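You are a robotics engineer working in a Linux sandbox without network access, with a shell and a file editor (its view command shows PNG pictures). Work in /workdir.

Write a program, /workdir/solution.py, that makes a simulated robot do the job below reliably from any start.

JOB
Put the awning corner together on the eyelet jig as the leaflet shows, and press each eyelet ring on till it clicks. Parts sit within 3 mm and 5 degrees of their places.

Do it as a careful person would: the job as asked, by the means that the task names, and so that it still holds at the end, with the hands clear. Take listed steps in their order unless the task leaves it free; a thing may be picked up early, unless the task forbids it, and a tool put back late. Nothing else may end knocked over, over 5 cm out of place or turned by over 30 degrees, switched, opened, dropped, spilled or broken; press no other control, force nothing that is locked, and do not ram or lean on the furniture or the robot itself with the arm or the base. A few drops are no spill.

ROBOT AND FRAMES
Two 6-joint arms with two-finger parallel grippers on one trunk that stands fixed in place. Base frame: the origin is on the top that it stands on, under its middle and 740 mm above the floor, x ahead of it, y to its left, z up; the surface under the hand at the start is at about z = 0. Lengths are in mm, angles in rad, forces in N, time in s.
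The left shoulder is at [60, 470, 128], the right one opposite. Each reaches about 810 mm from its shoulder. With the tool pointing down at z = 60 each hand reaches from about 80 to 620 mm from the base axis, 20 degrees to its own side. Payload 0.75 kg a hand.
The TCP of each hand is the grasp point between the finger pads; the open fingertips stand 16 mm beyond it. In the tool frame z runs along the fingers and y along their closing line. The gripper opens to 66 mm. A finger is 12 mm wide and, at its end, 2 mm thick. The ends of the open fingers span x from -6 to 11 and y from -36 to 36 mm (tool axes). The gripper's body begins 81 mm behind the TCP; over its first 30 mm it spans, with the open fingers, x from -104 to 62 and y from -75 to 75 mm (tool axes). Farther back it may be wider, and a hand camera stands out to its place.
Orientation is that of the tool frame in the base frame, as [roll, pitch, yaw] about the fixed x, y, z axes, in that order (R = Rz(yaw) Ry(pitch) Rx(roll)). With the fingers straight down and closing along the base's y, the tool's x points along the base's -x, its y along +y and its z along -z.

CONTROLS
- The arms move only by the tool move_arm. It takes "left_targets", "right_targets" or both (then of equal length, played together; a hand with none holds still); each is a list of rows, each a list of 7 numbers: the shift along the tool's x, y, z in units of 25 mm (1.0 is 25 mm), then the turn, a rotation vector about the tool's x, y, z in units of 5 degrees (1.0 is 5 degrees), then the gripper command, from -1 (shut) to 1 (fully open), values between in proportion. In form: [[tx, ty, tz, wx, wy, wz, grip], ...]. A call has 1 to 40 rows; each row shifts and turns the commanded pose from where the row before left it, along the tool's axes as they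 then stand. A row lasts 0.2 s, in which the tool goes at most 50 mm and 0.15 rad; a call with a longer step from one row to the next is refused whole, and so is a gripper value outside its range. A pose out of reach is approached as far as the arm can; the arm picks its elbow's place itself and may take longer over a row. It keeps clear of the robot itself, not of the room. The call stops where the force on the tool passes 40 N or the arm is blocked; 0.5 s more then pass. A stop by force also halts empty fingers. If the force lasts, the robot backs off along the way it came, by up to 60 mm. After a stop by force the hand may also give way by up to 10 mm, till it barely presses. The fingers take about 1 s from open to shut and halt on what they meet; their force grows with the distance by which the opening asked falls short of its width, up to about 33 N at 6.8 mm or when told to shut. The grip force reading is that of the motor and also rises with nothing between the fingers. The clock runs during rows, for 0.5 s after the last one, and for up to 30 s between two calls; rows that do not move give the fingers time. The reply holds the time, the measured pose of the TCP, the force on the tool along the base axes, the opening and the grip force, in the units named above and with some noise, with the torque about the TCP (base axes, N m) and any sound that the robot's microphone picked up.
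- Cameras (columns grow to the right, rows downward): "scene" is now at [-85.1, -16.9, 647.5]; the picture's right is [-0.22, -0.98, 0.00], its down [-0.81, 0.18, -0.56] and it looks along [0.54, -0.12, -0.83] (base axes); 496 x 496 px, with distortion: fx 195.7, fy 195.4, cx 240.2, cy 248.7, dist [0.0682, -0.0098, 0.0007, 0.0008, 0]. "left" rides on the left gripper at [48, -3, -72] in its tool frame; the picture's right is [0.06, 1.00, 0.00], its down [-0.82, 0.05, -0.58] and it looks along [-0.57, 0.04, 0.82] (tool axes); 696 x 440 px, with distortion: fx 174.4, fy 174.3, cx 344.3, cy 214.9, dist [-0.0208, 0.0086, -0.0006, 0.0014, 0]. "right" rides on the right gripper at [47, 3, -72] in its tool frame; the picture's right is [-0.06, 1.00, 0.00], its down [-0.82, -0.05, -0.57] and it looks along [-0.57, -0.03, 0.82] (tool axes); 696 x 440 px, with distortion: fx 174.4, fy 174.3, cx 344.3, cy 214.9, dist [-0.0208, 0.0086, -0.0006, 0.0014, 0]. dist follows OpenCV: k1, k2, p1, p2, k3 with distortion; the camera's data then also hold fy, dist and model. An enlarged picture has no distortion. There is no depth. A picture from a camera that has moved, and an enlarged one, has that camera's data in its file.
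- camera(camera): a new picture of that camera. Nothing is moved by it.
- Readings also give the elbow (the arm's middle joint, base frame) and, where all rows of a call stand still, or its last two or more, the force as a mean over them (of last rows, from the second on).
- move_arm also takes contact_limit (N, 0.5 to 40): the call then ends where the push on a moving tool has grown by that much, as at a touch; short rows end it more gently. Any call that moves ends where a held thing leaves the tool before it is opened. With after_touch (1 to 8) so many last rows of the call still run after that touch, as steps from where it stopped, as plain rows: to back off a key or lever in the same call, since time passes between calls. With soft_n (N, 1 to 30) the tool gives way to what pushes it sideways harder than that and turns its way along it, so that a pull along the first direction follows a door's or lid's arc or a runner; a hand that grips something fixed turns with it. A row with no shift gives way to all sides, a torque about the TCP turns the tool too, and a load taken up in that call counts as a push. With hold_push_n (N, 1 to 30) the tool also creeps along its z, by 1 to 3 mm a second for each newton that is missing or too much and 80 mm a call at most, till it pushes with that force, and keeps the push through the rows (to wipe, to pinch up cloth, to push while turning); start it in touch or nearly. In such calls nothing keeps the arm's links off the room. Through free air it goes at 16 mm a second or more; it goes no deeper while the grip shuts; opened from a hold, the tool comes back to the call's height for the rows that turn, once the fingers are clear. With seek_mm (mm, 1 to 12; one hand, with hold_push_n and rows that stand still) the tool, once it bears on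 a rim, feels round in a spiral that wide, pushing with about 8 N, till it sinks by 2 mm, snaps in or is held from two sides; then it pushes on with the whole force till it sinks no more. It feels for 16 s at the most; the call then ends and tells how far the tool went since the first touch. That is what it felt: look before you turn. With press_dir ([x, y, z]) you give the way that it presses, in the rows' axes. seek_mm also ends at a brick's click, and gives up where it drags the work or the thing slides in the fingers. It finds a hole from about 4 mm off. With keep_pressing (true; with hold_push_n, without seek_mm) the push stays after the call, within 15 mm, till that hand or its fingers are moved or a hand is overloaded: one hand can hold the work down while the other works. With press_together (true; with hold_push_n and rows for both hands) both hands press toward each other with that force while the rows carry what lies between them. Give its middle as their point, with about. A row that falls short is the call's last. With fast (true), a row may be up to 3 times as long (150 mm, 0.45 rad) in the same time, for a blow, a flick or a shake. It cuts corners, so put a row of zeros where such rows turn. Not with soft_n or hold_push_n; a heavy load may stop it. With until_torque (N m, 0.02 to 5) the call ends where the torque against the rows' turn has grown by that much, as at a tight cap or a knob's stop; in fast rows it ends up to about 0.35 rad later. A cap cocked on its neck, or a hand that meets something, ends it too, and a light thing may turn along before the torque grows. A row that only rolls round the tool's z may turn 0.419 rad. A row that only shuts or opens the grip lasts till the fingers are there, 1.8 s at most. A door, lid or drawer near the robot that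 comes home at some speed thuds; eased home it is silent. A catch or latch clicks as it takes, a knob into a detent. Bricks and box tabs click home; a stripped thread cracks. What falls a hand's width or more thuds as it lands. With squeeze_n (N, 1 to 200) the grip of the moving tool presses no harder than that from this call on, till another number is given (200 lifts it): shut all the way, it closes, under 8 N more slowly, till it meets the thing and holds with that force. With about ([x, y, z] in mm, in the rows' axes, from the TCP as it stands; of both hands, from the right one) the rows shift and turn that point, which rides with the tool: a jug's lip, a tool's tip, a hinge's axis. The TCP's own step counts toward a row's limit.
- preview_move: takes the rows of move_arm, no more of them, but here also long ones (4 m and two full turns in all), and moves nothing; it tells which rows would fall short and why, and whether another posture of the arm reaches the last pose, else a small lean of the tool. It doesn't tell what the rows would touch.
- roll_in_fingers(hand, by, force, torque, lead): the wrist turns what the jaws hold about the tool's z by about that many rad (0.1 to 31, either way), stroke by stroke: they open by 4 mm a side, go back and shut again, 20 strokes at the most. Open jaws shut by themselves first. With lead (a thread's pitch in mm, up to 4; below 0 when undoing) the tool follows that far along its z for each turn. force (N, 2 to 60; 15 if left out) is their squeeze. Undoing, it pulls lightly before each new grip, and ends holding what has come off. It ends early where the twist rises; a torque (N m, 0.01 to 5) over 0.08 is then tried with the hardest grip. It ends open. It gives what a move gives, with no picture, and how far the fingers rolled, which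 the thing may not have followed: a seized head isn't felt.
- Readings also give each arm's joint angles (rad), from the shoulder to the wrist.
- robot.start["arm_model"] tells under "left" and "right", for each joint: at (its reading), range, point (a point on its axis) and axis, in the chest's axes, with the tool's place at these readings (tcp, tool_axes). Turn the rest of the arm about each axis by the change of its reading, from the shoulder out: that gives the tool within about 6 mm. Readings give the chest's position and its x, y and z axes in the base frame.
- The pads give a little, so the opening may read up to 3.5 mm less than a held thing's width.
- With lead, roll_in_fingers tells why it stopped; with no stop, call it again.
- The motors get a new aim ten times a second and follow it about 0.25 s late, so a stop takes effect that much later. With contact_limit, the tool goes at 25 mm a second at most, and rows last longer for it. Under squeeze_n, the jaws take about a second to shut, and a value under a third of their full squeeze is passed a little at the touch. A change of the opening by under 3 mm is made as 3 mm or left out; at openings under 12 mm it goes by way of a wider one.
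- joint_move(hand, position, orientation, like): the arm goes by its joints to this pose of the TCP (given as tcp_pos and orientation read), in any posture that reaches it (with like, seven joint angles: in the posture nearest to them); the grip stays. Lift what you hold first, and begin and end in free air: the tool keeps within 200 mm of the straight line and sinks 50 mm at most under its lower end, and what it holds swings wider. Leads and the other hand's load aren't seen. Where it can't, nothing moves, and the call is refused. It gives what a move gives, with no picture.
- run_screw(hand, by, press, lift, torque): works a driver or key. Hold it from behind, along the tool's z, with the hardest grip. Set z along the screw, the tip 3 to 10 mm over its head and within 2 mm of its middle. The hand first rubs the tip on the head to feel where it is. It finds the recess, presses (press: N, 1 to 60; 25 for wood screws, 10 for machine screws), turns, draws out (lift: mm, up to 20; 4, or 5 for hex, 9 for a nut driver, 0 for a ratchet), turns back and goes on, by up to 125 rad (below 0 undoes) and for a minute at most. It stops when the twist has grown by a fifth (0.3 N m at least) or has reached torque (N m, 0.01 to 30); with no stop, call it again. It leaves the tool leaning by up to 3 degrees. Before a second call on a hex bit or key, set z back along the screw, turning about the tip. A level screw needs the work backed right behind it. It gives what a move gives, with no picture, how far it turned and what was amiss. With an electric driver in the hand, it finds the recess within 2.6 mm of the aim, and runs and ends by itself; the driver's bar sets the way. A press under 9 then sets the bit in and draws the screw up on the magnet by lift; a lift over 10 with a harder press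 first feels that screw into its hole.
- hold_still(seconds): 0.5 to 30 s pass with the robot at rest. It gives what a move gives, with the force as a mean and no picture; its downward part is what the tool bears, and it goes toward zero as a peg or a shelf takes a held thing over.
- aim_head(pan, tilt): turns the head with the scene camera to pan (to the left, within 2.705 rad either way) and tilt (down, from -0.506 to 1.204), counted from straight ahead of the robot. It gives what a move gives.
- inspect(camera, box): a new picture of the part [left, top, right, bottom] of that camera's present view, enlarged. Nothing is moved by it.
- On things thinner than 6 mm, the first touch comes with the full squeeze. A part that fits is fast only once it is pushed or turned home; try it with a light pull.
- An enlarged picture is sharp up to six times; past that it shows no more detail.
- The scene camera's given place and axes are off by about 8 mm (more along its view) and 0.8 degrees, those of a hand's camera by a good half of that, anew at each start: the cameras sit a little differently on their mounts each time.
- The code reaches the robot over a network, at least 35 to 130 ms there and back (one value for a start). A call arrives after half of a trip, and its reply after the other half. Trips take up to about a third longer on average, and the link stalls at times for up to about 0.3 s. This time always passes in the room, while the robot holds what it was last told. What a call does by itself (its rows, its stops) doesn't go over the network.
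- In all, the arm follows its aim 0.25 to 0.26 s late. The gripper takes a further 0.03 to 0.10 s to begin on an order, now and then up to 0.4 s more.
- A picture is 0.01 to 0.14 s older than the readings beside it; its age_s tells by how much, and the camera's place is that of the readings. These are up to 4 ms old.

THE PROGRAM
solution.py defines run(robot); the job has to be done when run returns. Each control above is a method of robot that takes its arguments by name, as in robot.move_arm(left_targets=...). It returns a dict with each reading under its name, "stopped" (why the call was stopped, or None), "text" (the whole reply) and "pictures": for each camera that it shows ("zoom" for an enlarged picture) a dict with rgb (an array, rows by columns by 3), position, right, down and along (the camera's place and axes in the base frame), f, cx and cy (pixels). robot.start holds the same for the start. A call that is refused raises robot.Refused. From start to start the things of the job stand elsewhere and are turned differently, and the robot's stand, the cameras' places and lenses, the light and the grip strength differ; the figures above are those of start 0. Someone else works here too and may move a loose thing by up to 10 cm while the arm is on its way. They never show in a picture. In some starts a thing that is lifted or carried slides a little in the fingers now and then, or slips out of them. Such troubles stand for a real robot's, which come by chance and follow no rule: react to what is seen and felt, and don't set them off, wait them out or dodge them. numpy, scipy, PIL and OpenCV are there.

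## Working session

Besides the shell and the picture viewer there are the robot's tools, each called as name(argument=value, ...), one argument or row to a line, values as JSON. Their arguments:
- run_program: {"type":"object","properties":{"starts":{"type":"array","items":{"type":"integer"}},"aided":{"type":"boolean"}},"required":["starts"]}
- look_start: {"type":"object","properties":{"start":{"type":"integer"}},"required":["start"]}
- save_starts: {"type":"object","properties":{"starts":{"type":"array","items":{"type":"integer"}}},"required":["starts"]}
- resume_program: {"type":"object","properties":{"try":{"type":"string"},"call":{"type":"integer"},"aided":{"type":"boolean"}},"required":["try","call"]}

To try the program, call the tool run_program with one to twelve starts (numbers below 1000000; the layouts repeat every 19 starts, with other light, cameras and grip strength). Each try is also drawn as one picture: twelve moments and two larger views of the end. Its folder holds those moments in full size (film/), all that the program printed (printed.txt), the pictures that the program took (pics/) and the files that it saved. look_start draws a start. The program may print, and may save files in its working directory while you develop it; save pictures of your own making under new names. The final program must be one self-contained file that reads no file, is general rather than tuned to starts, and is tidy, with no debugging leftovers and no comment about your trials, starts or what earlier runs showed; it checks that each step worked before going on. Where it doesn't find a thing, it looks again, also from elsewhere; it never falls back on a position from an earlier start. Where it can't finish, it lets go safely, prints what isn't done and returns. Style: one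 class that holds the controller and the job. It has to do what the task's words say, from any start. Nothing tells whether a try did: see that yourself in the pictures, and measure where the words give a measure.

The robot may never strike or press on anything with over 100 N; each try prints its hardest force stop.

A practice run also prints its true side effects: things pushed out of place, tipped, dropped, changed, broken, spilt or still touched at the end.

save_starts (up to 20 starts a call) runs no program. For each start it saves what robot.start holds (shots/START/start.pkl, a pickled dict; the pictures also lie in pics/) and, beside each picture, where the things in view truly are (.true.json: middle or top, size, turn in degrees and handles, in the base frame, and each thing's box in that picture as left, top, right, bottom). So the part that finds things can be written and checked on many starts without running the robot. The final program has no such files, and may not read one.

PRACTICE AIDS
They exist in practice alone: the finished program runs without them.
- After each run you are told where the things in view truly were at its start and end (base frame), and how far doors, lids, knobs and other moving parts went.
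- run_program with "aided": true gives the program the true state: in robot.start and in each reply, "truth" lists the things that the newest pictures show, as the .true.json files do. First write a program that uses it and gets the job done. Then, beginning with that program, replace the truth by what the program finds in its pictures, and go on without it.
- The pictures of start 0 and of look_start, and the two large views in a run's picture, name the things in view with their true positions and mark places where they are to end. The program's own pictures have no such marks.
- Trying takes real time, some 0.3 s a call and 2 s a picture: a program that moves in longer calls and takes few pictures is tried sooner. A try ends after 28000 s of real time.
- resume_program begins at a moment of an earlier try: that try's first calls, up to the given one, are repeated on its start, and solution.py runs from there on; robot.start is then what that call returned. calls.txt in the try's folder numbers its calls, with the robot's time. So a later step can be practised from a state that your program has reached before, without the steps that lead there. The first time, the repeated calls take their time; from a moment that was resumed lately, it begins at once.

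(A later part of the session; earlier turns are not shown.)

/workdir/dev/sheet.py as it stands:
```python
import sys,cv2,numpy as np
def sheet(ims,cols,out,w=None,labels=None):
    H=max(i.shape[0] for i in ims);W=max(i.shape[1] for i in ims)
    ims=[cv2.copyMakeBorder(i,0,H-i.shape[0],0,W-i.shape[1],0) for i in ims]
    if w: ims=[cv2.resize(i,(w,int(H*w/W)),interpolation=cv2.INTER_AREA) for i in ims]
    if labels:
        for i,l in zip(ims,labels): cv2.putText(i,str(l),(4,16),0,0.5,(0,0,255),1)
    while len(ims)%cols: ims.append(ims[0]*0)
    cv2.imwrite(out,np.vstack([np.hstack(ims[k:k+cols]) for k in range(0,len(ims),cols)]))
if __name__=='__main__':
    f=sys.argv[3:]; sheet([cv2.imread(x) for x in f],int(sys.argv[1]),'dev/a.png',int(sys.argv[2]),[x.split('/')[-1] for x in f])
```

View /workdir/runs/016_start3/film.png

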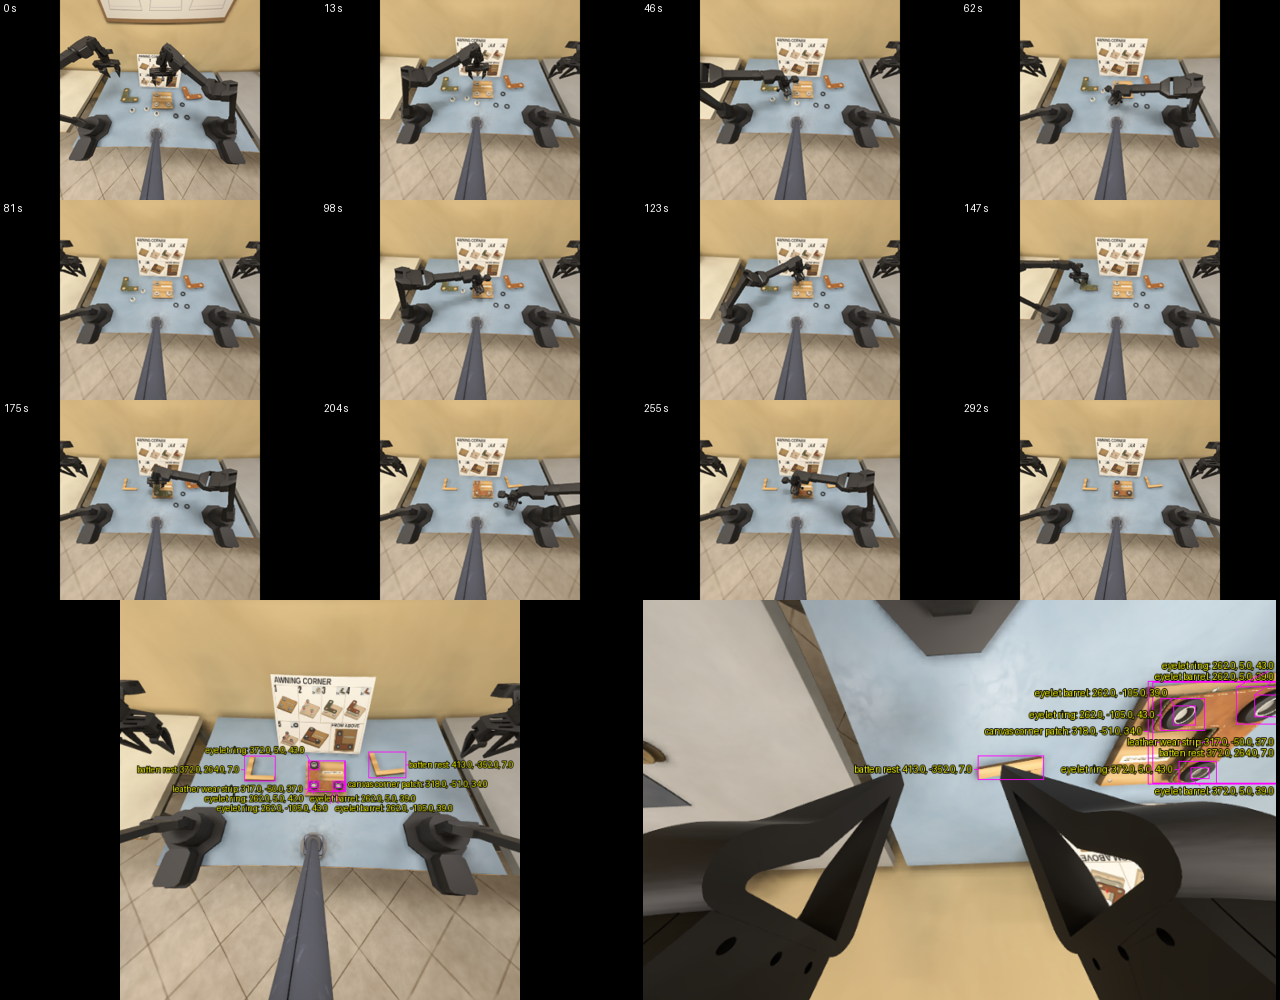

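```bash
cd /workdir; cat runs/016_start1/trace.txt | cut -c1-220
```

```text
[8 t8.1] SURVEY [262.35   4.94] [510, -192, 246] [('canvas', [196.0, 317.0, 14.0]), ('leather', [441.0, -296.0, 14.0]), ('ring', [323.0, -369.0, 0.0]), ('ring', [386.0, -214.0, 0.0]), ('ring', [108.0, -30.0, 0.0]), ('bar
[8 t8.1] CHECKPOINT 8
[10 t13.5]  fit1 calibrate_camera share 0.94 n 68 at [305.01  20.36 171.54] tilt [-0.62  0.1 ] yaw -179.47 d [-0.53 -0.29 -0.29]
[10 t13.5]   mount [-6.11 -2.56 -0.36] [ 0.09 -0.65  0.41]
[11 t13.5]  fit2 sight_jig share 1.00 n 369 at [265.56  16.86  -3.52] tilt [-0.39 -1.77] yaw -1.96 d [-2.09 -1.52 -3.52]
[11 t13.5]   learn res [0.01 0.   0.01] [ 0.01 -0.   -0.01] dq [-0.2 -0.1 -0.4  1.2 -0.8  1.3] jig [264.77   5.64]
[13 t17.3]  fit3 sight_jig share 0.93 n 252 at [264.06   5.48   0.29] tilt [0.51 0.34] yaw -0.49 d [-0.71 -0.15  0.29]
[13 t17.3]   learn res [-0.06  0.    0.08] [-0.09  0.12  0.02] dq [-0.1 -0.1 -0.5  0.8 -1.1  1.3] jig [265.66   4.98]
[15 t21.8]  fit4 sight_jig share 0.95 n 260 at [266.09   5.6   -0.13] tilt [-0.15 -0.22] yaw -0.6 d [ 0.43  0.61 -0.13]
[15 t21.8]   learn res [ 0.12  0.1  -0.02] [ 0.09 -0.06  0.  ] dq [ 0.  -0.1 -0.4  0.9 -1.3  1.8] jig [264.51   3.82]
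[15 t21.8] CHECKPOINT 15
[18 t29.6]  fit5 calibrate_camera share 0.99 n 71 at [335.27 -92.29 168.68] tilt [ 0.47 -0.39] yaw -179.43 d [-0.34  0.18  0.15]
[18 t29.6]   mount [ 5.25  1.23 -1.89] [-0.43  0.31  0.22]
[19 t29.6]  fit6 sight_jig share 0.99 n 369 at [250.83  13.4    6.58] tilt [ 1.59 -2.61] yaw 2.51 d [0.46 1.1  6.58]
[19 t29.6]   learn res [ 0.   -0.04 -0.01] [0.06 0.02 0.02] dq [ 0.2  0.4 -0.5 -2.6  1.3  2.5] jig [264.18   2.45]
[21 t33.5]  fit7 sight_jig share 0.91 n 290 at [264.45   2.36  -0.39] tilt [0.11 0.53] yaw 0.21 d [ 0.27 -0.09 -0.39]
[21 t33.5]   learn res [0.07 0.04 0.03] [-0.13  0.03  0.03] dq [ 0.   0.2 -0.1 -2.2  1.   2.4] jig [264.42   2.66]
[23 t38.2]  fit8 sight_jig share 0.97 n 278 at [264.09   1.96  -0.31] tilt [-0.32 -0.5 ] yaw 0.1 d [-0.32 -0.7  -0.31]
[23 t38.2]   learn res [-0.13 -0.15 -0.17] [ 0.2  -0.09  0.01] dq [ 0.1  0.  -0.  -2.   1.3  2.7] jig [262.66   2.21]
[26 t42.1] SURVEY [262.66   2.21] [510, -194, 244] [('canvas', [196.0, 317.0, 14.0]), ('leather', [441.0, -300.0, 14.0]), ('ring', [323.0, -371.0, 0.0]), ('ring', [388.0, -218.0, 0.0]), ('ring', [108.0, -32.0, 0.0]), ('b
[26 t42.1] CHECKPOINT 26
[26 t42.1] APPROACH barrel left [325.34  94.78   0.  ] yaw -60 lean [0. 0.] posture [ -0.96  -0.09 471.99] crowd 0.0
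[28 t46.8]  fit9 sight_part:barrel share 1.00 n 100 at [328.96  92.45   0.82] tilt [-0.02  0.35] yaw 0.0 d [ 3.62 -2.32  0.82]
[30 t48.5]  fit10 sight_part:barrel share 1.00 n 100 at [329.03  92.71   0.99] tilt [-0.04  0.31] yaw 0.0 d [0.07 0.26 0.18]
[31 t49.7]   settle 0 from [ 0.83 -0.1   0.69] to [ 0.83 -0.1   0.69] [-0.    0.04  0.04] bias [ 0. -2. -4.  2.  2.  1.]
[36 t57.0]   took left at [330.13  90.56  27.35] tilt [-0.07 -0.26] F [0.0, -1.0, -2.4] gap 25.1 19.1 tips in part [ 0.97 -1.66  4.68]
[38 t59.7]  fit11 sight_held:barrel share 0.72 n 43 at [268.42 -28.73  65.14] tilt [0.66 3.16] yaw -12.31 d [-0.22 -0.53  3.48]
[38 t59.7]   held [ 1.08 -1.13  1.14] change [-0.1  -0.58  3.48] [-2.87 -0.05 -0.  ]
[38 t59.7]  fit12 sight_post share 0.84 n 48 at [262.83   2.66  40.42] tilt [-0.    0.06] yaw -0.28 d [ 0.17 -0.35 -0.78]
[41 t64.4]   settle 2 from [ 0.44 -1.01  0.73] to [ 0.01  0.34 -0.79] [ 0.08 -0.12 -0.03] bias [-1.  1. -5.  1.  4. -1.]
[42 t66.9] LOWER barrel short 3.75 side [1.05 0.18] left at [264.69   1.5   34.11] tilt [0.62 2.4 ] F [-1.2, 2.0, 10.2] gap 25.1 19.0
[46 t70.5]  fit13 sight_part:barrel share 0.88 n 88 at [262.54   2.48  30.13] tilt [-0.    0.13] yaw -12.16 d [-0.28 -0.17  0.92]
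[46 t70.5] CHECKPOINT 46
[46 t70.5] APPROACH barrel left [438.24  24.22   0.  ] yaw 0 lean [20.  0.] posture [ -0.97   0.97 548.02] crowd 0.0
[48 t75.2]  fit14 sight_part:barrel share 0.93 n 88 at [437.85  22.78   1.14] tilt [-0.16  0.26] yaw 0.0 d [-0.38 -1.44  1.14]
[50 t76.8]  fit15 sight_part:barrel share 0.85 n 73 at [438.09  23.49   0.69] tilt [-0.25  0.23] yaw 0.0 d [ 0.24  0.7  -0.45]
[53 t80.8]   settle 2 from [-0.17 -1.16  4.14] to [-0.21  1.36 -0.4 ] [-0.01  0.02 -0.01] bias [ 0. -1.  1. -3. -2.  0.]
[57 t86.8]   took left at [440.7   21.98  29.34] tilt [19.94 -0.21] F [-0.8, 0.0, -1.7] gap 24.4 18.3 tips in part [0.8  0.   6.45]
[59 t90.5]  fit16 sight_held:barrel share 0.82 n 36 at [377.59  -6.44  62.26] tilt [-1.56  2.45] yaw -60.23 d [ 0.22 -0.2   0.41]
[59 t90.5]   held [ 0.81 -0.1   6.  ] change [0.29 0.09 0.41] [-0.09 -2.74 -0.  ]
[59 t90.5]  fit17 sight_post share 0.77 n 36 at [373.06   2.23  43.61] tilt [ 0.01 -0.03] yaw -0.28 d [-0.39  0.55  2.41]
[64 t97.2]   settle 4 from [-0.58 -0.54  2.37] to [ 0.98 -1.1  -0.14] [ 0.05 -0.09 -0.04] bias [ 1.  2. -1. -1. -3.  1.]
[65 t99.5] LOWER barrel short 0.18 side [1.17 0.5 ] left at [374.5    2.03  38.59] tilt [  8.99 -15.22] F [2.6, -3.4, 3.0] gap 24.4 18.1
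[69 t103.1]  fit18 sight_part:barrel share 0.72 n 62 at [371.89   3.86  33.7 ] tilt [0.64 0.8 ] yaw -60.32 d [-1.17  1.62  1.29]
[69 t103.1] CHECKPOINT 69
[69 t103.1] APPROACH barrel right [460.41 -64.49   0.  ] yaw 0 lean [20.  0.] posture [  0.89  -0.89 529.12] crowd 5.9
[72 t111.6]  fit19 sight_part:barrel share 1.00 n 90 at [460.47 -64.72   1.02] tilt [ 0.11 -0.09] yaw 0.0 d [ 0.05 -0.23  1.02]
[74 t113.3]  fit20 sight_part:barrel share 1.00 n 85 at [460.27 -64.62   0.81] tilt [-0.18 -0.14] yaw -0.0 d [-0.19  0.1  -0.22]
[75 t114.5]   settle 0 from [ 0.23 -0.75 -0.33] to [ 0.23 -0.75 -0.33] [ 0.2  -0.16 -0.05] bias [-3. -1.  2.  0. -1. -3.]
[79 t120.4]   took right at [459.71 -65.18  30.2 ] tilt [19.34 -0.1 ] F [0.2, 0.6, -2.6] gap 24.4 18.4 tips in part [-0.78  0.03  6.11]
[81 t124.1]  fit21 sight_held:barrel share 0.77 n 36 at [267.05 -98.63  62.33] tilt [-0.11  0.15] yaw 59.71 d [ 0.02 -0.41 -0.44]
[81 t124.1]   held [-0.47  0.25  6.55] change [-0.34 -0.22 -0.44] [ 0.03  0.21 -0.  ]
[81 t124.1]  fit22 sight_post share 0.73 n 40 at [ 261.14 -108.62   43.34] tilt [0.02 0.02] yaw -0.28 d [-0.19 -0.84  2.14]
[82 t126.0]   settle 0 from [-0.56  0.05 -0.32] to [-0.56  0.05 -0.32] [ 0.16 -0.15  0.23] bias [-4.  2.  3.  2. -4. -5.]
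[83 t128.4] LOWER barrel short -1.9 side [ 0.23 -0.01] right at [ 260.94 -108.92   36.78] tilt [ 9.9  16.73] F [-1.1, -0.5, 5.1] gap 24.4 18.4
[87 t132.7]  fit23 sight_part:barrel share 0.91 n 77 at [ 262.64 -107.7    30.58] tilt [-0.41 -0.27] yaw 59.8 d [ 1.5   0.93 -1.56]
[87 t132.7] CHECKPOINT 87
[90 t140.4]  fit24 sight_jig share 0.90 n 252 at [262.95   2.67   0.18] tilt [ 0.14 -0.18] yaw 0.34 d [0.29 0.45 0.18]
[90 t140.4]   learn res [0.17 0.19 0.17] [0.15 0.07 0.43] dq [ 0.3  0.1 -0.9  0.7 -1.1  1.8] jig [263.2   2.1]
[90 t140.4] APPROACH canvas left [195.7  317.37  14.  ] yaw 0 lean [0. 0.] posture [ -0.7    0.7  254.89] crowd 0.0
[92 t144.3]  fit25 sight_part:canvas share 0.87 n 143 at [207.32 312.26  13.86] tilt [-0.41  0.62] yaw -2.26 d [11.62 -5.12 -0.14]
[94 t146.7]  fit26 sight_part:canvas share 0.79 n 109 at [207.74 312.73  14.61] tilt [-0.16  0.43] yaw -2.26 d [0.42 0.48 0.75]
[95 t148.4]   settle 0 from [-1.1  -0.89 -0.19] to [-1.1  -0.89 -0.19] [-0.05  0.15 -0.01] bias [ 5. -2.  4. -1. -5.  6.]
[99 t153.9]   took left at [247.27 309.77  30.86] tilt [-0.05  0.16] F [1.0, 0.4, -3.1] gap 55.4 19.9 tips in part [39.75  0.07 -4.7 ]
[101 t158.2]  fit27 sight_held:canvas share 0.75 n 92 at [261.19   0.22  64.49] tilt [ 0.55 -0.15] yaw 0.45 d [ 0.18 -0.02  0.22]
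[101 t158.2]   held [39.62 -0.16 -4.48] change [ 0.18 -0.02  0.22] [-0.23  0.64  0.39]
[104 t162.3]   settle 2 from [ 1.07 -2.13  3.5 ] to [-0.34  0.58  0.24] [0.34 0.19 0.1 ] bias [ 3. -2.  2.  1. -3.  2.]
[105 t164.2] LOWER canvas short -1.09 side [0.12 1.06] left at [303.17   3.05  36.26] tilt [0.97 0.11] F [0.2, -0.4, 1.7] gap 55.4 19.5
[106 t164.2]  fit28 sight_held:canvas share 0.71 n 88 at [263.22   3.19  40.9 ] tilt [ 0.01 -0.08] yaw -0.11 d [-0.01  0.08  0.5 ]
[106 t164.2]   held [39.65 -0.23 -4.8 ] change [-0.    0.08  0.5 ] [ 0.11  0.26 -0.04]
[111 t169.9]  fit29 sight_part:canvas share 0.68 n 102 at [262.82   3.17  32.3 ] tilt [-0.07 -0.17] yaw -0.33 d [-0.59  0.97 -0.37]
[111 t169.9] CHECKPOINT 111
[114 t178.1]  fit30 sight_jig share 0.87 n 218 at [263.27   2.39  -0.65] tilt [-0.24 -0.04] yaw -0.23 d [0.08 0.3  0.55]
[114 t178.1]   learn res [-0.01  0.2  -0.23] [ 0.02 -0.17  0.09] dq [ 0.1 -0.3  0.4 -2.   1.1  3. ] jig [262.     1.64]
[114 t178.1] APPROACH leather right [ 440.92 -299.64   14.  ] yaw -8 lean [0. 0.] posture [  0.37  -0.51 465.29] crowd 0.0
[116 t182.0]  fit31 sight_part:leather share 0.82 n 131 at [ 440.14 -297.41   11.62] tilt [-0.12  0.47] yaw -9.54 d [-0.78  2.24 -2.38]
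[118 t184.3]  fit32 sight_part:leather share 0.82 n 129 at [ 440.11 -297.29   12.61] tilt [0.45 0.06] yaw -9.56 d [-0.03  0.12  0.99]
[119 t185.9]   settle 0 from [-0.24 -0.36  1.22] to [-0.24 -0.36  1.22] [-0.11 -0.07 -0.01] bias [-4. -5. 10. -0. -8. -4.]
[123 t191.6]   took right at [ 478.74 -305.49   24.04] tilt [-0.29 -0.27] F [1.1, 0.3, -2.6] gap 51.0 17.9 tips in part [39.77  0.07 -7.43]
[125 t196.8]  fit33 sight_held:leather share 0.75 n 102 at [261.14   1.14  63.99] tilt [-0.04 -0.48] yaw -0.25 d [-0.93 -0.34  0.75]
[125 t196.8]   held [40.75  0.44 -7.88] change [-0.92 -0.34  0.76] [ 0.22  0.44 -0.1 ]
[129 t202.3]   settle 3 from [-0.6   0.98  2.36] to [-0.59  0.06  0.36] [-0.09  0.02  0.01] bias [-3. -4.  4. -0.  1. -2.]
[130 t204.2] LOWER leather short 2.16 side [0.67 0.01] right at [303.34   2.06  35.88] tilt [ 0.53 -0.49] F [1.3, 0.5, 9.4] gap 51.0 17.5
[131 t204.2]  fit34 sight_held:leather share 0.82 n 112 at [262.95   2.05  44.05] tilt [-0.27 -0.02] yaw -0.25 d [-0.09  0.06  0.36]
[131 t204.2]   held [40.83  0.36 -8.29] change [-0.09  0.06  0.36] [ 0.03 -0.07  0.03]
[135 t208.0]  fit35 sight_part:leather share 0.84 n 132 at [262.66   2.39  37.55] tilt [ 1.15 -1.17] yaw -0.51 d [0.78 0.57 2.28]
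[135 t208.0] CHECKPOINT 135
[135 t208.0] APPROACH ring right [ 323.33 -370.92    0.  ] yaw 24 lean [0. 0.] posture [  0.36   0.06 298.29] crowd 0.0
[137 t212.0]  fit36 sight_part:ring share 0.92 n 92 at [ 321.94 -367.05   -2.56] tilt [0.63 0.31] yaw -0.0 d [-1.39  3.87 -2.56]
[139 t213.7]  fit37 sight_part:ring share 0.93 n 93 at [ 321.7  -367.11   -1.46] tilt [-0.38  0.05] yaw -0.0 d [-0.24 -0.06  1.1 ]
[140 t215.1]   settle 0 from [-0.06 -0.64 -1.05] to [-0.06 -0.64 -1.05] [-0.    0.15  0.  ] bias [-5. -1.  5.  0. -4. -6.]
[144 t221.1]   took right at [ 320.48 -370.59   18.61] tilt [ 0.03 -0.17] F [-0.4, 1.5, -2.5] gap 42.0 29.1 tips in part [-1.07 -0.48  1.19]
[146 t225.2]  fit38 sight_held:ring share 0.86 n 72 at [279.92 -80.88  66.42] tilt [-0.49 -0.88] yaw 35.54 d [-0.23 -1.07  0.29]
[146 t225.2]   held [-0.25  0.27  0.91] change [-0.81 -0.74  0.28] [ 0.56 -1.06  0.  ]
[146 t225.2]  fit39 sight_post share 0.94 n 60 at [ 260.59 -107.92   41.05] tilt [0. 0.] yaw -0.54 d [ 0.43 -0.37 -0.15]
[149 t229.8]   settle 2 from [-0.67  1.19  1.48] to [-0.44  0.51  0.18] [ 0.1  -0.09 -0.03] bias [-3. -3.  4. -1. -2. -4.]
[150 t232.0] LOWER ring short 0.53 side [ 0.58 -0.52] right at [ 260.82 -108.36   39.79] tilt [-0.31 -1.14] F [-0.3, -0.8, 5.6] gap 42.0 29.1
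[151 t233.7]      press right at [ 260.63 -108.41   39.46] tilt [-0.23 -0.98] F [0.6, 1.5, 16.7] gap 41.8 28.7
[152 t235.3]    TEXT move_arm ['heard: snap'] send
[152 t235.3]      press right at [ 260.28 -108.56   38.04] tilt [-0.02 -0.83] F [1.2, 0.2, 18.8] gap 41.8 28.4
[153 t236.9]      press right at [ 260.28 -108.54   37.83] tilt [ 0.   -0.78] F [0.1, 0.8, 26.2] gap 41.8 28.4
[154 t238.5]      press right at [ 260.38 -108.63   38.12] tilt [ 0.03 -0.73] F [0.9, 1.6, 2.2] gap 41.8 28.0
[158 t242.2]  fit40 sight_part:ring share 0.54 n 54 at [ 261.94 -107.17   36.63] tilt [0.85 2.62] yaw 35.32 d [ 1.35  0.75 -1.72]
[158 t242.2] CHECKPOINT 158
[158 t242.2] APPROACH ring right [ 387.84 -217.7     0.  ] yaw 36 lean [8. 6.] posture [  0.66  -0.03 389.54] crowd 0.0
[160 t244.9]  fit41 sight_part:ring share 0.98 n 98 at [ 385.96 -216.34   -1.47] tilt [0.19 0.16] yaw -0.0 d [-1.88  1.36 -1.47]
[162 t246.5]  fit42 sight_part:ring share 0.94 n 94 at [ 385.51 -216.61   -0.29] tilt [-0.57 -0.35] yaw -0.0 d [-0.45 -0.27  1.18]
[163 t247.7]   settle 0 from [-0.01 -0.1   0.4 ] to [-0.01 -0.1   0.4 ] [ 0.1   0.16 -0.13] bias [-3. -1.  1.  0.  0. -4.]
[167 t253.7]   took right at [ 387.86 -215.19   24.27] tilt [7.96 6.03] F [0.6, 0.7, -1.6] gap 42.9 29.2 tips in part [0.43 0.3  2.65]
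[169 t257.2]  fit43 sight_held:ring share 0.93 n 74 at [382.64  18.76  69.23] tilt [-0.8  -1.14] yaw 23.13 d [-0.21 -0.89  0.09]
[169 t257.2]   held [1.   1.06 2.53] change [-0.54 -0.73  0.09] [ 0.57 -0.8  -0.  ]
[169 t257.2]  fit44 sight_post share 0.97 n 37 at [373.19   2.2   41.96] tilt [-0.01 -0.01] yaw -0.54 d [0.38 0.01 0.76]
[171 t260.4]   settle 1 from [1.64 2.35 3.96] to [-0.54 -0.31 -1.09] [-0.08  0.1  -0.06] bias [-3.  1. -1.  0.  1. -2.]
[172 t262.6] LOWER ring short 4.07 side [0.76 1.22] right at [374.45   4.78  45.87] tilt [4.51 8.21] F [-3.1, -2.3, 12.2] gap 42.9 28.7
[173 t264.2]      press right at [374.33   4.92  45.59] tilt [4.39 8.01] F [0.1, 1.1, 17.4] gap 42.9 28.5
[174 t265.9]      press right at [372.46   2.56  39.44] tilt [3.97 6.89] F [0.2, 1.1, 14.9] gap 42.9 28.6
[175 t267.5]      press right at [372.5    2.64  39.25] tilt [4.06 6.84] F [3.2, 5.7, 23.4] gap 42.9 28.5
[176 t269.1]      press right at [372.36   2.25  39.2 ] tilt [4.14 6.54] F [1.0, 3.0, 25.2] gap 42.9 29.0
[177 t270.7]      press right at [372.36   2.35  39.1 ] tilt [4.14 6.54] F [3.9, 6.7, 30.8] gap 42.9 29.1
[178 t272.4]      press right at [372.17   1.82  39.91] tilt [4.16 6.47] F [-1.5, -0.7, -0.4] gap 42.9 28.3
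[182 t276.4]  fit45 sight_part:ring share 0.56 n 56 at [372.81   2.42  39.67] tilt [-3.14  0.71] yaw 23.12 d [-0.38  0.22  0.41]
[182 t276.4] PRINT press from above
[186 t281.7]   settle 1 from [0.45 0.4  2.19] to [-0.61  0.08 -0.91] [0.05 0.09 0.07] bias [-3.  1. -2.  1.  2. -1.]
[188 t285.0]    TEXT move_arm ['heard: snap'] send
[188 t285.0]      press right at [376.1    6.73  48.15] tilt [4.   6.86] F [0.1, 1.5, 17.2] gap 31.9 0.0
[189 t286.6]      press right at [376.     6.53  47.95] tilt [3.99 6.86] F [1.7, 3.8, 23.2] gap 31.9 0.1
[190 t288.2]      press right at [376.49   6.87  49.24] tilt [4.01 6.98] F [-1.1, 0.1, 0.3] gap 31.9 0.1
[191 t289.9] CHECKPOINT 191
[191 t289.9] APPROACH ring left [107.62 -32.23   0.  ] yaw -12 lean [0. 0.] posture [ -1.47   1.26 513.56] crowd 4.0
[194 t298.2]  fit46 sight_part:ring share 1.00 n 100 at [113.64 -33.96  -2.69] tilt [ 0.4 -0. ] yaw 0.0 d [ 6.02 -1.73 -2.69]
[196 t299.8]  fit47 sight_part:ring share 0.91 n 91 at [113.78 -34.01  -2.43] tilt [-0.08  0.09] yaw 0.0 d [ 0.14 -0.05  0.26]
[197 t301.0]   settle 0 from [ 0.42 -1.33 -0.13] to [ 0.42 -1.33 -0.13] [0.1  0.02 0.15] bias [ 3.  2. -5.  2.  1.  3.]
[201 t307.0]   took left at [112.53 -33.81  17.52] tilt [-0.36  0.11] F [0.1, -0.2, -2.1] gap 42.5 28.7 tips in part [-0.6   0.12  0.62]
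[203 t310.7]  fit48 sight_held:ring share 0.90 n 73 at [268.81 -31.33  67.76] tilt [-0.72  1.6 ] yaw -60.68 d [ 0.56 -1.1  -0.63]
[203 t310.7]   held [-1.79  0.16  1.31] change [ 1.23 -0.05 -0.62] [-0.2  -1.82 -0.  ]
[203 t310.7]  fit49 sight_post share 1.00 n 64 at [262.38   2.03  41.  ] tilt [0. 0.] yaw -0.54 d [ 0.38 -0.41 -0.2 ]
[208 t317.8]   settle 4 from [ 0.28 -2.19  4.78] to [ 0.68  0.31 -0.17] [ 0.19 -0.08  0.12] bias [ 2. -1. -2. -0.  1.  3.]
[209 t320.0] LOWER ring short 6.56 side [-0.76 -1.67] left at [260.89   2.02  46.17] tilt [-0.23  1.26] F [-0.6, 0.6, 10.7] gap 42.2 28.2
[211 t321.9]  fit50 sight_held:ring share 0.92 n 78 at [269.33 -29.68  68.47] tilt [-1.42  1.24] yaw -60.83 d [0.   0.26 0.46]
[211 t321.9]   held [-1.55  0.05  0.88] change [-0.22  0.13  0.46] [ 0.74 -1.47  0.  ]
[211 t321.9]  fit51 sight_post share 1.00 n 62 at [262.71   1.7   40.79] tilt [0.01 0.  ] yaw -0.54 d [-0.09  0.06 -0.41]
[216 t328.9]   settle 4 from [-0.69 -0.99  3.19] to [ 1.11  0.19 -0.06] [ 0.25 -0.5  -0.12] bias [ 1. -2. -3.  0. -0.  3.]
[217 t331.2] LOWER ring short 0.32 side [ 0.37 -1.24] left at [262.37   1.84  39.3 ] tilt [-1.94  2.33] F [1.5, 0.2, 6.4] gap 42.2 28.4
[218 t332.8]      press left at [262.52   2.12  38.39] tilt [-1.76  2.32] F [0.4, 1.4, 15.2] gap 42.2 28.2
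[219 t334.4]      press left at [262.68   2.33  38.19] tilt [-1.54  2.38] F [-0.4, -1.0, 20.9] gap 42.0 28.3
[220 t336.1]    TEXT move_arm ['heard: snap'] send
[220 t336.1]      press left at [262.54   2.68  37.77] tilt [-0.9   2.56] F [-1.6, 0.0, 24.3] gap 42.0 27.3
[221 t337.7]      press left at [262.6    2.75  37.77] tilt [-0.71  2.49] F [-0.2, 1.4, 29.6] gap 42.0 28.1
[222 t339.3]      press left at [262.3    2.88  38.67] tilt [-0.66  2.57] F [-0.2, 3.4, -1.7] gap 42.0 27.4
[226 t343.2]  fit52 sight_part:ring share 0.52 n 52 at [262.08   1.37  37.42] tilt [-1.91 -4.85] yaw -60.81 d [-0.63 -0.33 -0.67]
[227 t346.8] PRINT The awning corner is together.
[227 t346.8] PRINT cpu 15
```

```bash
cd /workdir; ls pics pics/* | head -40; ls runs/002_start1 runs/002_start1/pics | head -60; ls dev
```

```text
pics:
runs/002_start1:
pics

runs/002_start1/pics:
000_left.json
000_left.png
000_right.json
000_right.png
000_scene.json
000_scene.png
a.png
an1.py
an2.py
an3.py
an4.py
an5.py
an6.py
an7.py
an8.py
an9.py
b.png
base.py
core.py
core_v1.py
dbg.py
e1.py
e2.py
e3.py
e4.py
e5.py
e6.py
geo.py
kin.py
m.png
m1.py
m2.py
m3.py
m4.py
m5.py
m6.py
m7.py
m8.py
m9.py
mk.py
mont.py
o0.png
o1.png
o1.py
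o2.png
o2.py
o3.png
o4.png
o5.png
obs.pkl
off.py
p1.py
sheet.py
t1.py
t2.py
t3.py
t4.py
t5.py
t6.py
vis0.py
x1.pyls: cannot access 'pics/*': No such file or directory
```

```bash
cd /workdir; for r in runs/00*; do echo $r $(ls $r/pics | grep -c png) $(ls $r/pics | grep zoom | grep png | head -8); done; cat dev/e1.py | head -30
```

```text
runs/002_start1 3
runs/003_start4 13 001_zoom.png 002_zoom.png 003_zoom.png 004_zoom.png 005_zoom.png 006_zoom.png 007_zoom.png 008_zoom.png
runs/004_start4 49 008_zoom.png 097_zoom.png 098_zoom.png
runs/005_start4 3
runs/006_start4 37 027_zoom.png 031_zoom.png 035_zoom.png 039_zoom.png 070_zoom.png 074_zoom.png 080_zoom.png
runs/007_start4 3
runs/007_start9 3
runs/008_start4 11 005_zoom.png 007_zoom.png 009_zoom.png 015_zoom.png 017_zoom.png 020_zoom.png 022_zoom.png
runs/009_start0 8 006_zoom.png 007_zoom.png 008_zoom.png 009_zoom.png
runs/009_start1 8 006_zoom.png 007_zoom.png 008_zoom.png 009_zoom.png
def run(robot):
    b=B(robot); h='right'
    t=time.time()
    r=b.go(h,[300,0,200],DOWN); print(r['text'],time.time()-t)
    b.go(h); b.go(h)
    b.call('camera',camera=h)
    b.go(h,[300,0,140]); b.call('camera',camera=h)
    b.call('inspect',camera=h,box=[200,0,500,200])
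    b.go(h,[300,0,90]); b.call('camera',camera=h)
    for ax in range(3):
        for d in (1,1,1,1,1,1,-1,-1,-1,-1,-1,-1):
            p=b.cmd[h][0].copy();p[ax]+=d
            b.go(h,p)
            if d>0 or True: b.call('camera',camera=h)
    for g in (0.5,0,-0.5,-1):
        b.grip[h]=g;b.go(h); b.call('camera',camera=h)
    b.call('inspect',camera=h,box=[260,120,430,240])
    b.call('inspect',camera='scene',box=[180,190,280,290])
    print(time.time()-t)
    b.save()
```

```bash
cd /workdir; python3 dev/sheet.py 3 520 runs/003_start4/pics/00[1-6]_zoom.png
```

```text
(no output)
```

View /workdir/dev/a.png

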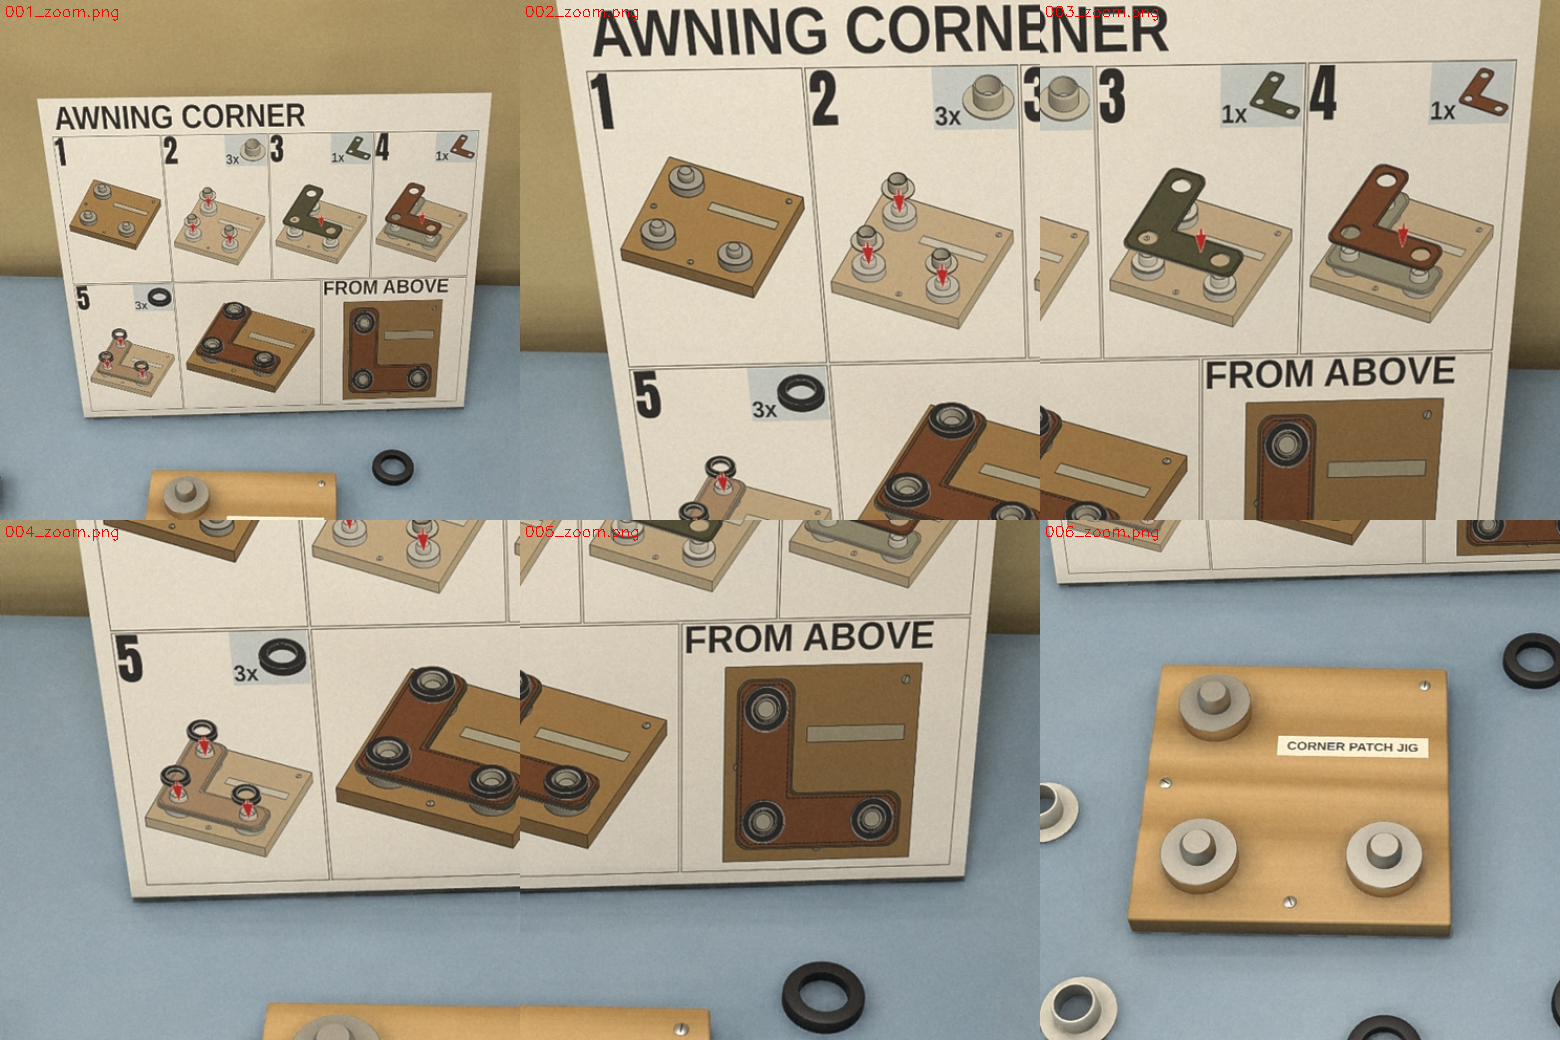

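run_program(
  starts=[38,40,42,44,45,46,47,48],
)

```text
start 38: the program ran to its end; ended at 362 s after 229 calls; force stops 0; side effects: none; picture: runs/017_start38/film.png
truly, at the start (base frame, mm): canvas corner patch middle [412.0, 246.0, 16.0], turned -100.0 degrees; leather wear strip middle [358.0, -451.0, 16.0], turned -113.0 degrees; eyelet barrel middle [187.0, 42.0, 9.0], turned -84.0 degrees; eyelet barrel middle [442.0, -221.0, 9.0], turned -40.0 degrees; eyelet barrel middle [150.0, 110.0, 9.0], turned 86.0 degrees; eyelet ring middle [315.0, -279.0, 4.0], turned 66.0 degrees; eyelet ring middle [434.0, 103.0, 4.0], turned -65.0 degrees; eyelet ring middle [155.0, -297.0, 4.0], turned 30.0 degrees; batten rest middle [413.0, 244.0, 7.0], turned -100.0 degrees; leaflet middle [611.0, -100.0, 133.0], turned -90.0 degrees
truly, at the end (base frame, mm): canvas corner patch middle [318.0, -100.0, 34.0], turned -90.0 degrees; leather wear strip middle [318.0, -100.0, 37.0], turned -90.0 degrees; eyelet barrel middle [372.0, -44.0, 39.0], turned -107.0 degrees; eyelet barrel middle [262.0, -155.0, 39.0], turned -149.0 degrees; eyelet barrel middle [262.0, -45.0, 39.0], turned 91.0 degrees; eyelet ring middle [262.0, -155.0, 43.0], turned 91.0 degrees; eyelet ring middle [372.0, -44.0, 43.0], turned -76.0 degrees; eyelet ring middle [262.0, -45.0, 43.0], turned 28.0 degrees; batten rest middle [358.0, -453.0, 7.0], turned -113.0 degrees; batten rest middle [413.0, 245.0, 7.0], turned -100.0 degrees
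[198] press from above
[229] The awning corner is together.
[229] cpu 16

start 40: the program ran to its end; ended at 294 s after 192 calls; force stops 0; side effects: none; picture: runs/017_start40/film.png
truly, at the start (base frame, mm): canvas corner patch middle [283.0, 358.0, 16.0], turned -60.0 degrees; leather wear strip middle [308.0, -357.0, 16.0], turned -109.0 degrees; eyelet barrel middle [177.0, 143.0, 9.0], turned -128.0 degrees; eyelet barrel middle [356.0, 56.0, 9.0], turned -44.0 degrees; eyelet barrel middle [342.0, 148.0, 9.0], turned 34.0 degrees; eyelet ring middle [8.0, -112.0, 4.0], turned -72.0 degrees; eyelet ring middle [230.0, -198.0, 4.0], turned -114.0 degrees; eyelet ring middle [340.0, -168.0, 4.0], turned -42.0 degrees; batten rest middle [309.0, -358.0, 7.0], turned -109.0 degrees; batten rest middle [285.0, 358.0, 7.0], turned -60.0 degrees; leaflet middle [511.0, 0.0, 133.0], turned -90.0 degrees
truly, at the end (base frame, mm): canvas corner patch middle [217.0, 1.0, 34.0], turned -90.0 degrees; leather wear strip middle [216.0, -1.0, 37.0], turned -90.0 degrees; eyelet barrel middle [162.0, 55.0, 39.0], turned -128.0 degrees; eyelet barrel middle [162.0, -55.0, 39.0], turned 50.0 degrees; eyelet barrel middle [272.0, 55.0, 39.0], turned 141.0 degrees; eyelet ring middle [162.0, 55.0, 43.0], turned -143.0 degrees; eyelet ring middle [162.0, -55.0, 43.0], turned -102.0 degrees; eyelet ring middle [272.0, 55.0, 43.0], turned -55.0 degrees; batten rest middle [285.0, 359.0, 7.0], turned -60.0 degrees; batten rest middle [309.0, -359.0, 7.0], turned -109.0 degrees
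[192] The awning corner is together.
[192] cpu 15

start 42: the program ran to its end; ended at 306 s after 213 calls; force stops 0; side effects: none; picture: runs/017_start42/film.png
truly, at the start (base frame, mm): canvas corner patch middle [430.0, 387.0, 16.0], turned -83.0 degrees; leather wear strip middle [270.0, -298.0, 16.0], turned -120.0 degrees; eyelet barrel middle [304.0, 210.0, 9.0], turned -61.0 degrees; eyelet barrel middle [170.0, 168.0, 9.0], turned 23.0 degrees; eyelet barrel middle [273.0, 407.0, 9.0], turned -19.0 degrees; eyelet ring middle [432.0, -106.0, 4.0], turned -132.0 degrees; eyelet ring middle [148.0, -7.0, 4.0], turned -173.0 degrees; eyelet ring middle [179.0, -125.0, 4.0], turned 57.0 degrees; batten rest middle [270.0, -300.0, 7.0], turned -120.0 degrees; batten rest middle [432.0, 385.0, 7.0], turned -83.0 degrees
truly, at the end (base frame, mm): canvas corner patch middle [317.0, 51.0, 34.0], turned -90.0 degrees; leather wear strip middle [316.0, 50.0, 37.0], turned -90.0 degrees; eyelet barrel middle [371.0, 105.0, 39.0], turned -60.0 degrees; eyelet barrel middle [262.0, -4.0, 39.0], turned 23.0 degrees; eyelet barrel middle [262.0, 104.0, 39.0], turned -78.0 degrees; eyelet ring middle [262.0, 104.0, 43.0], turned -108.0 degrees; eyelet ring middle [371.0, 105.0, 43.0], turned 177.0 degrees; eyelet ring middle [262.0, -4.0, 43.0], turned 58.0 degrees; batten rest middle [431.0, 385.0, 7.0], turned -83.0 degrees; batten rest middle [270.0, -300.0, 7.0], turned -120.0 degrees
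[200] press from above
[213] The awning corner is together.
[213] cpu 15

start 44: the program ran to its end; ended at 480 s after 300 calls; force stops 0; side effects: none; picture: runs/017_start44/film.png
truly, at the start (base frame, mm): canvas corner patch middle [364.0, 257.0, 16.0], turned -75.0 degrees; leather wear strip middle [421.0, -434.0, 16.0], turned -107.0 degrees; eyelet barrel middle [404.0, 12.0, 9.0], turned -20.0 degrees; eyelet barrel middle [314.0, 46.0, 9.0], turned 85.0 degrees; eyelet barrel middle [80.0, 188.0, 9.0], turned 3.0 degrees; eyelet ring middle [201.0, -386.0, 4.0], turned 21.0 degrees; eyelet ring middle [415.0, -169.0, 4.0], turned 162.0 degrees; eyelet ring middle [303.0, -264.0, 4.0], turned 151.0 degrees; leaflet middle [561.0, -100.0, 133.0], turned -90.0 degrees; batten rest middle [366.0, 256.0, 7.0], turned -75.0 degrees; batten rest middle [422.0, -436.0, 7.0], turned -107.0 degrees
truly, at the end (base frame, mm): canvas corner patch middle [267.0, -101.0, 34.0], turned -90.0 degrees; leather wear strip middle [267.0, -99.0, 37.0], turned -90.0 degrees; eyelet barrel middle [322.0, -45.0, 39.0], turned -80.0 degrees; eyelet barrel middle [212.0, -155.0, 39.0], turned 84.0 degrees; eyelet barrel middle [212.0, -45.0, 39.0], turned 14.0 degrees; eyelet ring middle [201.0, -386.0, 4.0], turned 21.0 degrees; eyelet ring middle [415.0, -169.0, 4.0], turned 162.0 degrees; eyelet ring middle [212.0, -45.0, 43.0], turned -173.0 degrees; batten rest middle [421.0, -437.0, 7.0], turned -106.0 degrees; batten rest middle [365.0, 256.0, 7.0], turned -75.0 degrees
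[165] Setback: the right arm was stopped.
[173] Setback: the right arm was stopped.
[181] Setback: the right arm was stopped.
[189] Setback: the right arm was stopped.
[199] Setback: the right arm was stopped.
[207] Setback: the right arm was stopped.
[215] Setback: the right arm was stopped.
[223] Setback: the right arm was stopped.
[231] Setback: the right arm was stopped.
[239] Setback: the right arm was stopped.
[247] Setback: the right arm was stopped.
[255] Setback: the right arm was stopped.
[263] Setback: the right arm was stopped.
[271] Setback: the right arm was stopped.
[279] Setback: the right arm was stopped.
[289] Setback: the right arm was stopped.
[297] Setback: the right arm was stopped.
[300] Not fitted: 2 ring.
[300] cpu 31

start 45: the program ran to its end; ended at 293 s after 191 calls; force stops 0; side effects: none; picture: runs/017_start45/film.png
truly, at the start (base frame, mm): canvas corner patch middle [313.0, 301.0, 16.0], turned -69.0 degrees; leather wear strip middle [384.0, -345.0, 16.0], turned -89.0 degrees; eyelet barrel middle [445.0, -96.0, 9.0], turned 149.0 degrees; eyelet barrel middle [358.0, 107.0, 9.0], turned -82.0 degrees; eyelet barrel middle [89.0, -24.0, 9.0], turned -84.0 degrees; eyelet ring middle [455.0, -172.0, 4.0], turned 170.0 degrees; eyelet ring middle [335.0, -202.0, 4.0], turned -99.0 degrees; eyelet ring middle [169.0, -295.0, 4.0], turned 170.0 degrees; batten rest middle [315.0, 300.0, 7.0], turned -69.0 degrees; batten rest middle [386.0, -347.0, 7.0], turned -89.0 degrees; leaflet middle [609.0, -116.0, 133.0], turned -92.0 degrees
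truly, at the end (base frame, mm): canvas corner patch middle [317.0, -51.0, 34.0], turned -90.0 degrees; leather wear strip middle [316.0, -51.0, 37.0], turned -90.0 degrees; eyelet barrel middle [372.0, 4.0, 39.0], turned -151.0 degrees; eyelet barrel middle [262.0, 5.0, 39.0], turned -106.0 degrees; eyelet barrel middle [262.0, -105.0, 39.0], turned -14.0 degrees; eyelet ring middle [372.0, 4.0, 43.0], turned -132.0 degrees; eyelet ring middle [262.0, 5.0, 43.0], turned -75.0 degrees; eyelet ring middle [262.0, -105.0, 43.0], turned 168.0 degrees; batten rest middle [315.0, 300.0, 7.0], turned -69.0 degrees; batten rest middle [385.0, -347.0, 7.0], turned -89.0 degrees
[191] The awning corner is together.
[191] cpu 15

start 46: the program ran to its end; ended at 313 s after 215 calls; force stops 0; side effects: none; picture: runs/017_start46/film.png
truly, at the start (base frame, mm): canvas corner patch middle [233.0, 238.0, 16.0], turned -108.0 degrees; leather wear strip middle [365.0, -442.0, 16.0], turned -126.0 degrees; eyelet barrel middle [136.0, -24.0, 9.0], turned 159.0 degrees; eyelet barrel middle [242.0, 91.0, 9.0], turned 8.0 degrees; eyelet barrel middle [400.0, 90.0, 9.0], turned -133.0 degrees; eyelet ring middle [408.0, -126.0, 4.0], turned 66.0 degrees; eyelet ring middle [420.0, -24.0, 4.0], turned 102.0 degrees; eyelet ring middle [105.0, -287.0, 4.0], turned 157.0 degrees; batten rest middle [234.0, 236.0, 7.0], turned -108.0 degrees; leaflet middle [561.0, -100.0, 133.0], turned -90.0 degrees; batten rest middle [366.0, -444.0, 7.0], turned -126.0 degrees
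truly, at the end (base frame, mm): canvas corner patch middle [267.0, -100.0, 34.0], turned -90.0 degrees; leather wear strip middle [267.0, -100.0, 37.0], turned -90.0 degrees; eyelet barrel middle [212.0, -155.0, 39.0], turned -164.0 degrees; eyelet barrel middle [211.0, -45.0, 39.0], turned 0.0 degrees; eyelet barrel middle [322.0, -45.0, 39.0], turned -141.0 degrees; eyelet ring middle [211.0, -45.0, 43.0], turned -41.0 degrees; eyelet ring middle [322.0, -45.0, 43.0], turned 165.0 degrees; eyelet ring middle [212.0, -155.0, 43.0], turned 135.0 degrees; batten rest middle [365.0, -445.0, 7.0], turned -126.0 degrees; batten rest middle [234.0, 236.0, 7.0], turned -108.0 degrees
[215] The awning corner is together.
[215] cpu 16

start 47: the program ran to its end; ended at 303 s after 203 calls; force stops 0; side effects: none; picture: runs/017_start47/film.png
truly, at the start (base frame, mm): canvas corner patch middle [348.0, 243.0, 16.0], turned -96.0 degrees; leather wear strip middle [349.0, -351.0, 16.0], turned -88.0 degrees; eyelet barrel middle [94.0, 38.0, 9.0], turned -132.0 degrees; eyelet barrel middle [341.0, 90.0, 9.0], turned 165.0 degrees; eyelet barrel middle [413.0, 54.0, 9.0], turned 115.0 degrees; eyelet ring middle [412.0, -207.0, 4.0], turned -113.0 degrees; eyelet ring middle [284.0, -216.0, 4.0], turned -48.0 degrees; eyelet ring middle [408.0, -22.0, 4.0], turned -90.0 degrees; batten rest middle [349.0, 242.0, 7.0], turned -96.0 degrees; leaflet middle [561.0, -50.0, 133.0], turned -90.0 degrees; batten rest middle [351.0, -352.0, 7.0], turned -88.0 degrees
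truly, at the end (base frame, mm): canvas corner patch middle [268.0, -50.0, 34.0], turned -90.0 degrees; leather wear strip middle [268.0, -50.0, 37.0], turned -90.0 degrees; eyelet barrel middle [213.0, -105.0, 38.0], turned -86.0 degrees; eyelet barrel middle [212.0, 5.0, 38.0], turned 154.0 degrees; eyelet barrel middle [322.0, 5.0, 38.0], turned 56.0 degrees; eyelet ring middle [212.0, 5.0, 43.0], turned -40.0 degrees; eyelet ring middle [213.0, -105.0, 43.0], turned -29.0 degrees; eyelet ring middle [322.0, 5.0, 43.0], turned -30.0 degrees; batten rest middle [350.0, -352.0, 7.0], turned -88.0 degrees; batten rest middle [349.0, 242.0, 7.0], turned -96.0 degrees
[203] The awning corner is together.
[203] cpu 15

start 48: the program ran to its end; ended at 301 s after 205 calls; force stops 0; side effects: none; picture: runs/017_start48/film.png
truly, at the start (base frame, mm): canvas corner patch middle [247.0, 264.0, 16.0], turned -86.0 degrees; leather wear strip middle [405.0, -399.0, 16.0], turned -56.0 degrees; eyelet barrel middle [151.0, 34.0, 9.0], turned 73.0 degrees; eyelet barrel middle [453.0, 75.0, 9.0], turned -8.0 degrees; eyelet barrel middle [237.0, -199.0, 9.0], turned 155.0 degrees; eyelet ring middle [104.0, -98.0, 4.0], turned 85.0 degrees; eyelet ring middle [218.0, -323.0, 4.0], turned -13.0 degrees; eyelet ring middle [434.0, -193.0, 4.0], turned -50.0 degrees; batten rest middle [407.0, -399.0, 7.0], turned -56.0 degrees; leaflet middle [605.0, -19.0, 133.0], turned -90.0 degrees; batten rest middle [249.0, 263.0, 7.0], turned -86.0 degrees
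truly, at the end (base frame, mm): canvas corner patch middle [318.0, -51.0, 34.0], turned -90.0 degrees; leather wear strip middle [318.0, -51.0, 37.0], turned -90.0 degrees; eyelet barrel middle [262.0, 5.0, 38.0], turned 88.0 degrees; eyelet barrel middle [371.0, 5.0, 38.0], turned -68.0 degrees; eyelet barrel middle [262.0, -105.0, 38.0], turned 162.0 degrees; eyelet ring middle [262.0, 5.0, 43.0], turned 97.0 degrees; eyelet ring middle [262.0, -105.0, 43.0], turned -1.0 degrees; eyelet ring middle [371.0, 5.0, 43.0], turned -42.0 degrees; batten rest middle [407.0, -399.0, 7.0], turned -56.0 degrees; batten rest middle [248.0, 264.0, 7.0], turned -86.0 degrees
[205] The awning corner is together.
[205] cpu 20
```

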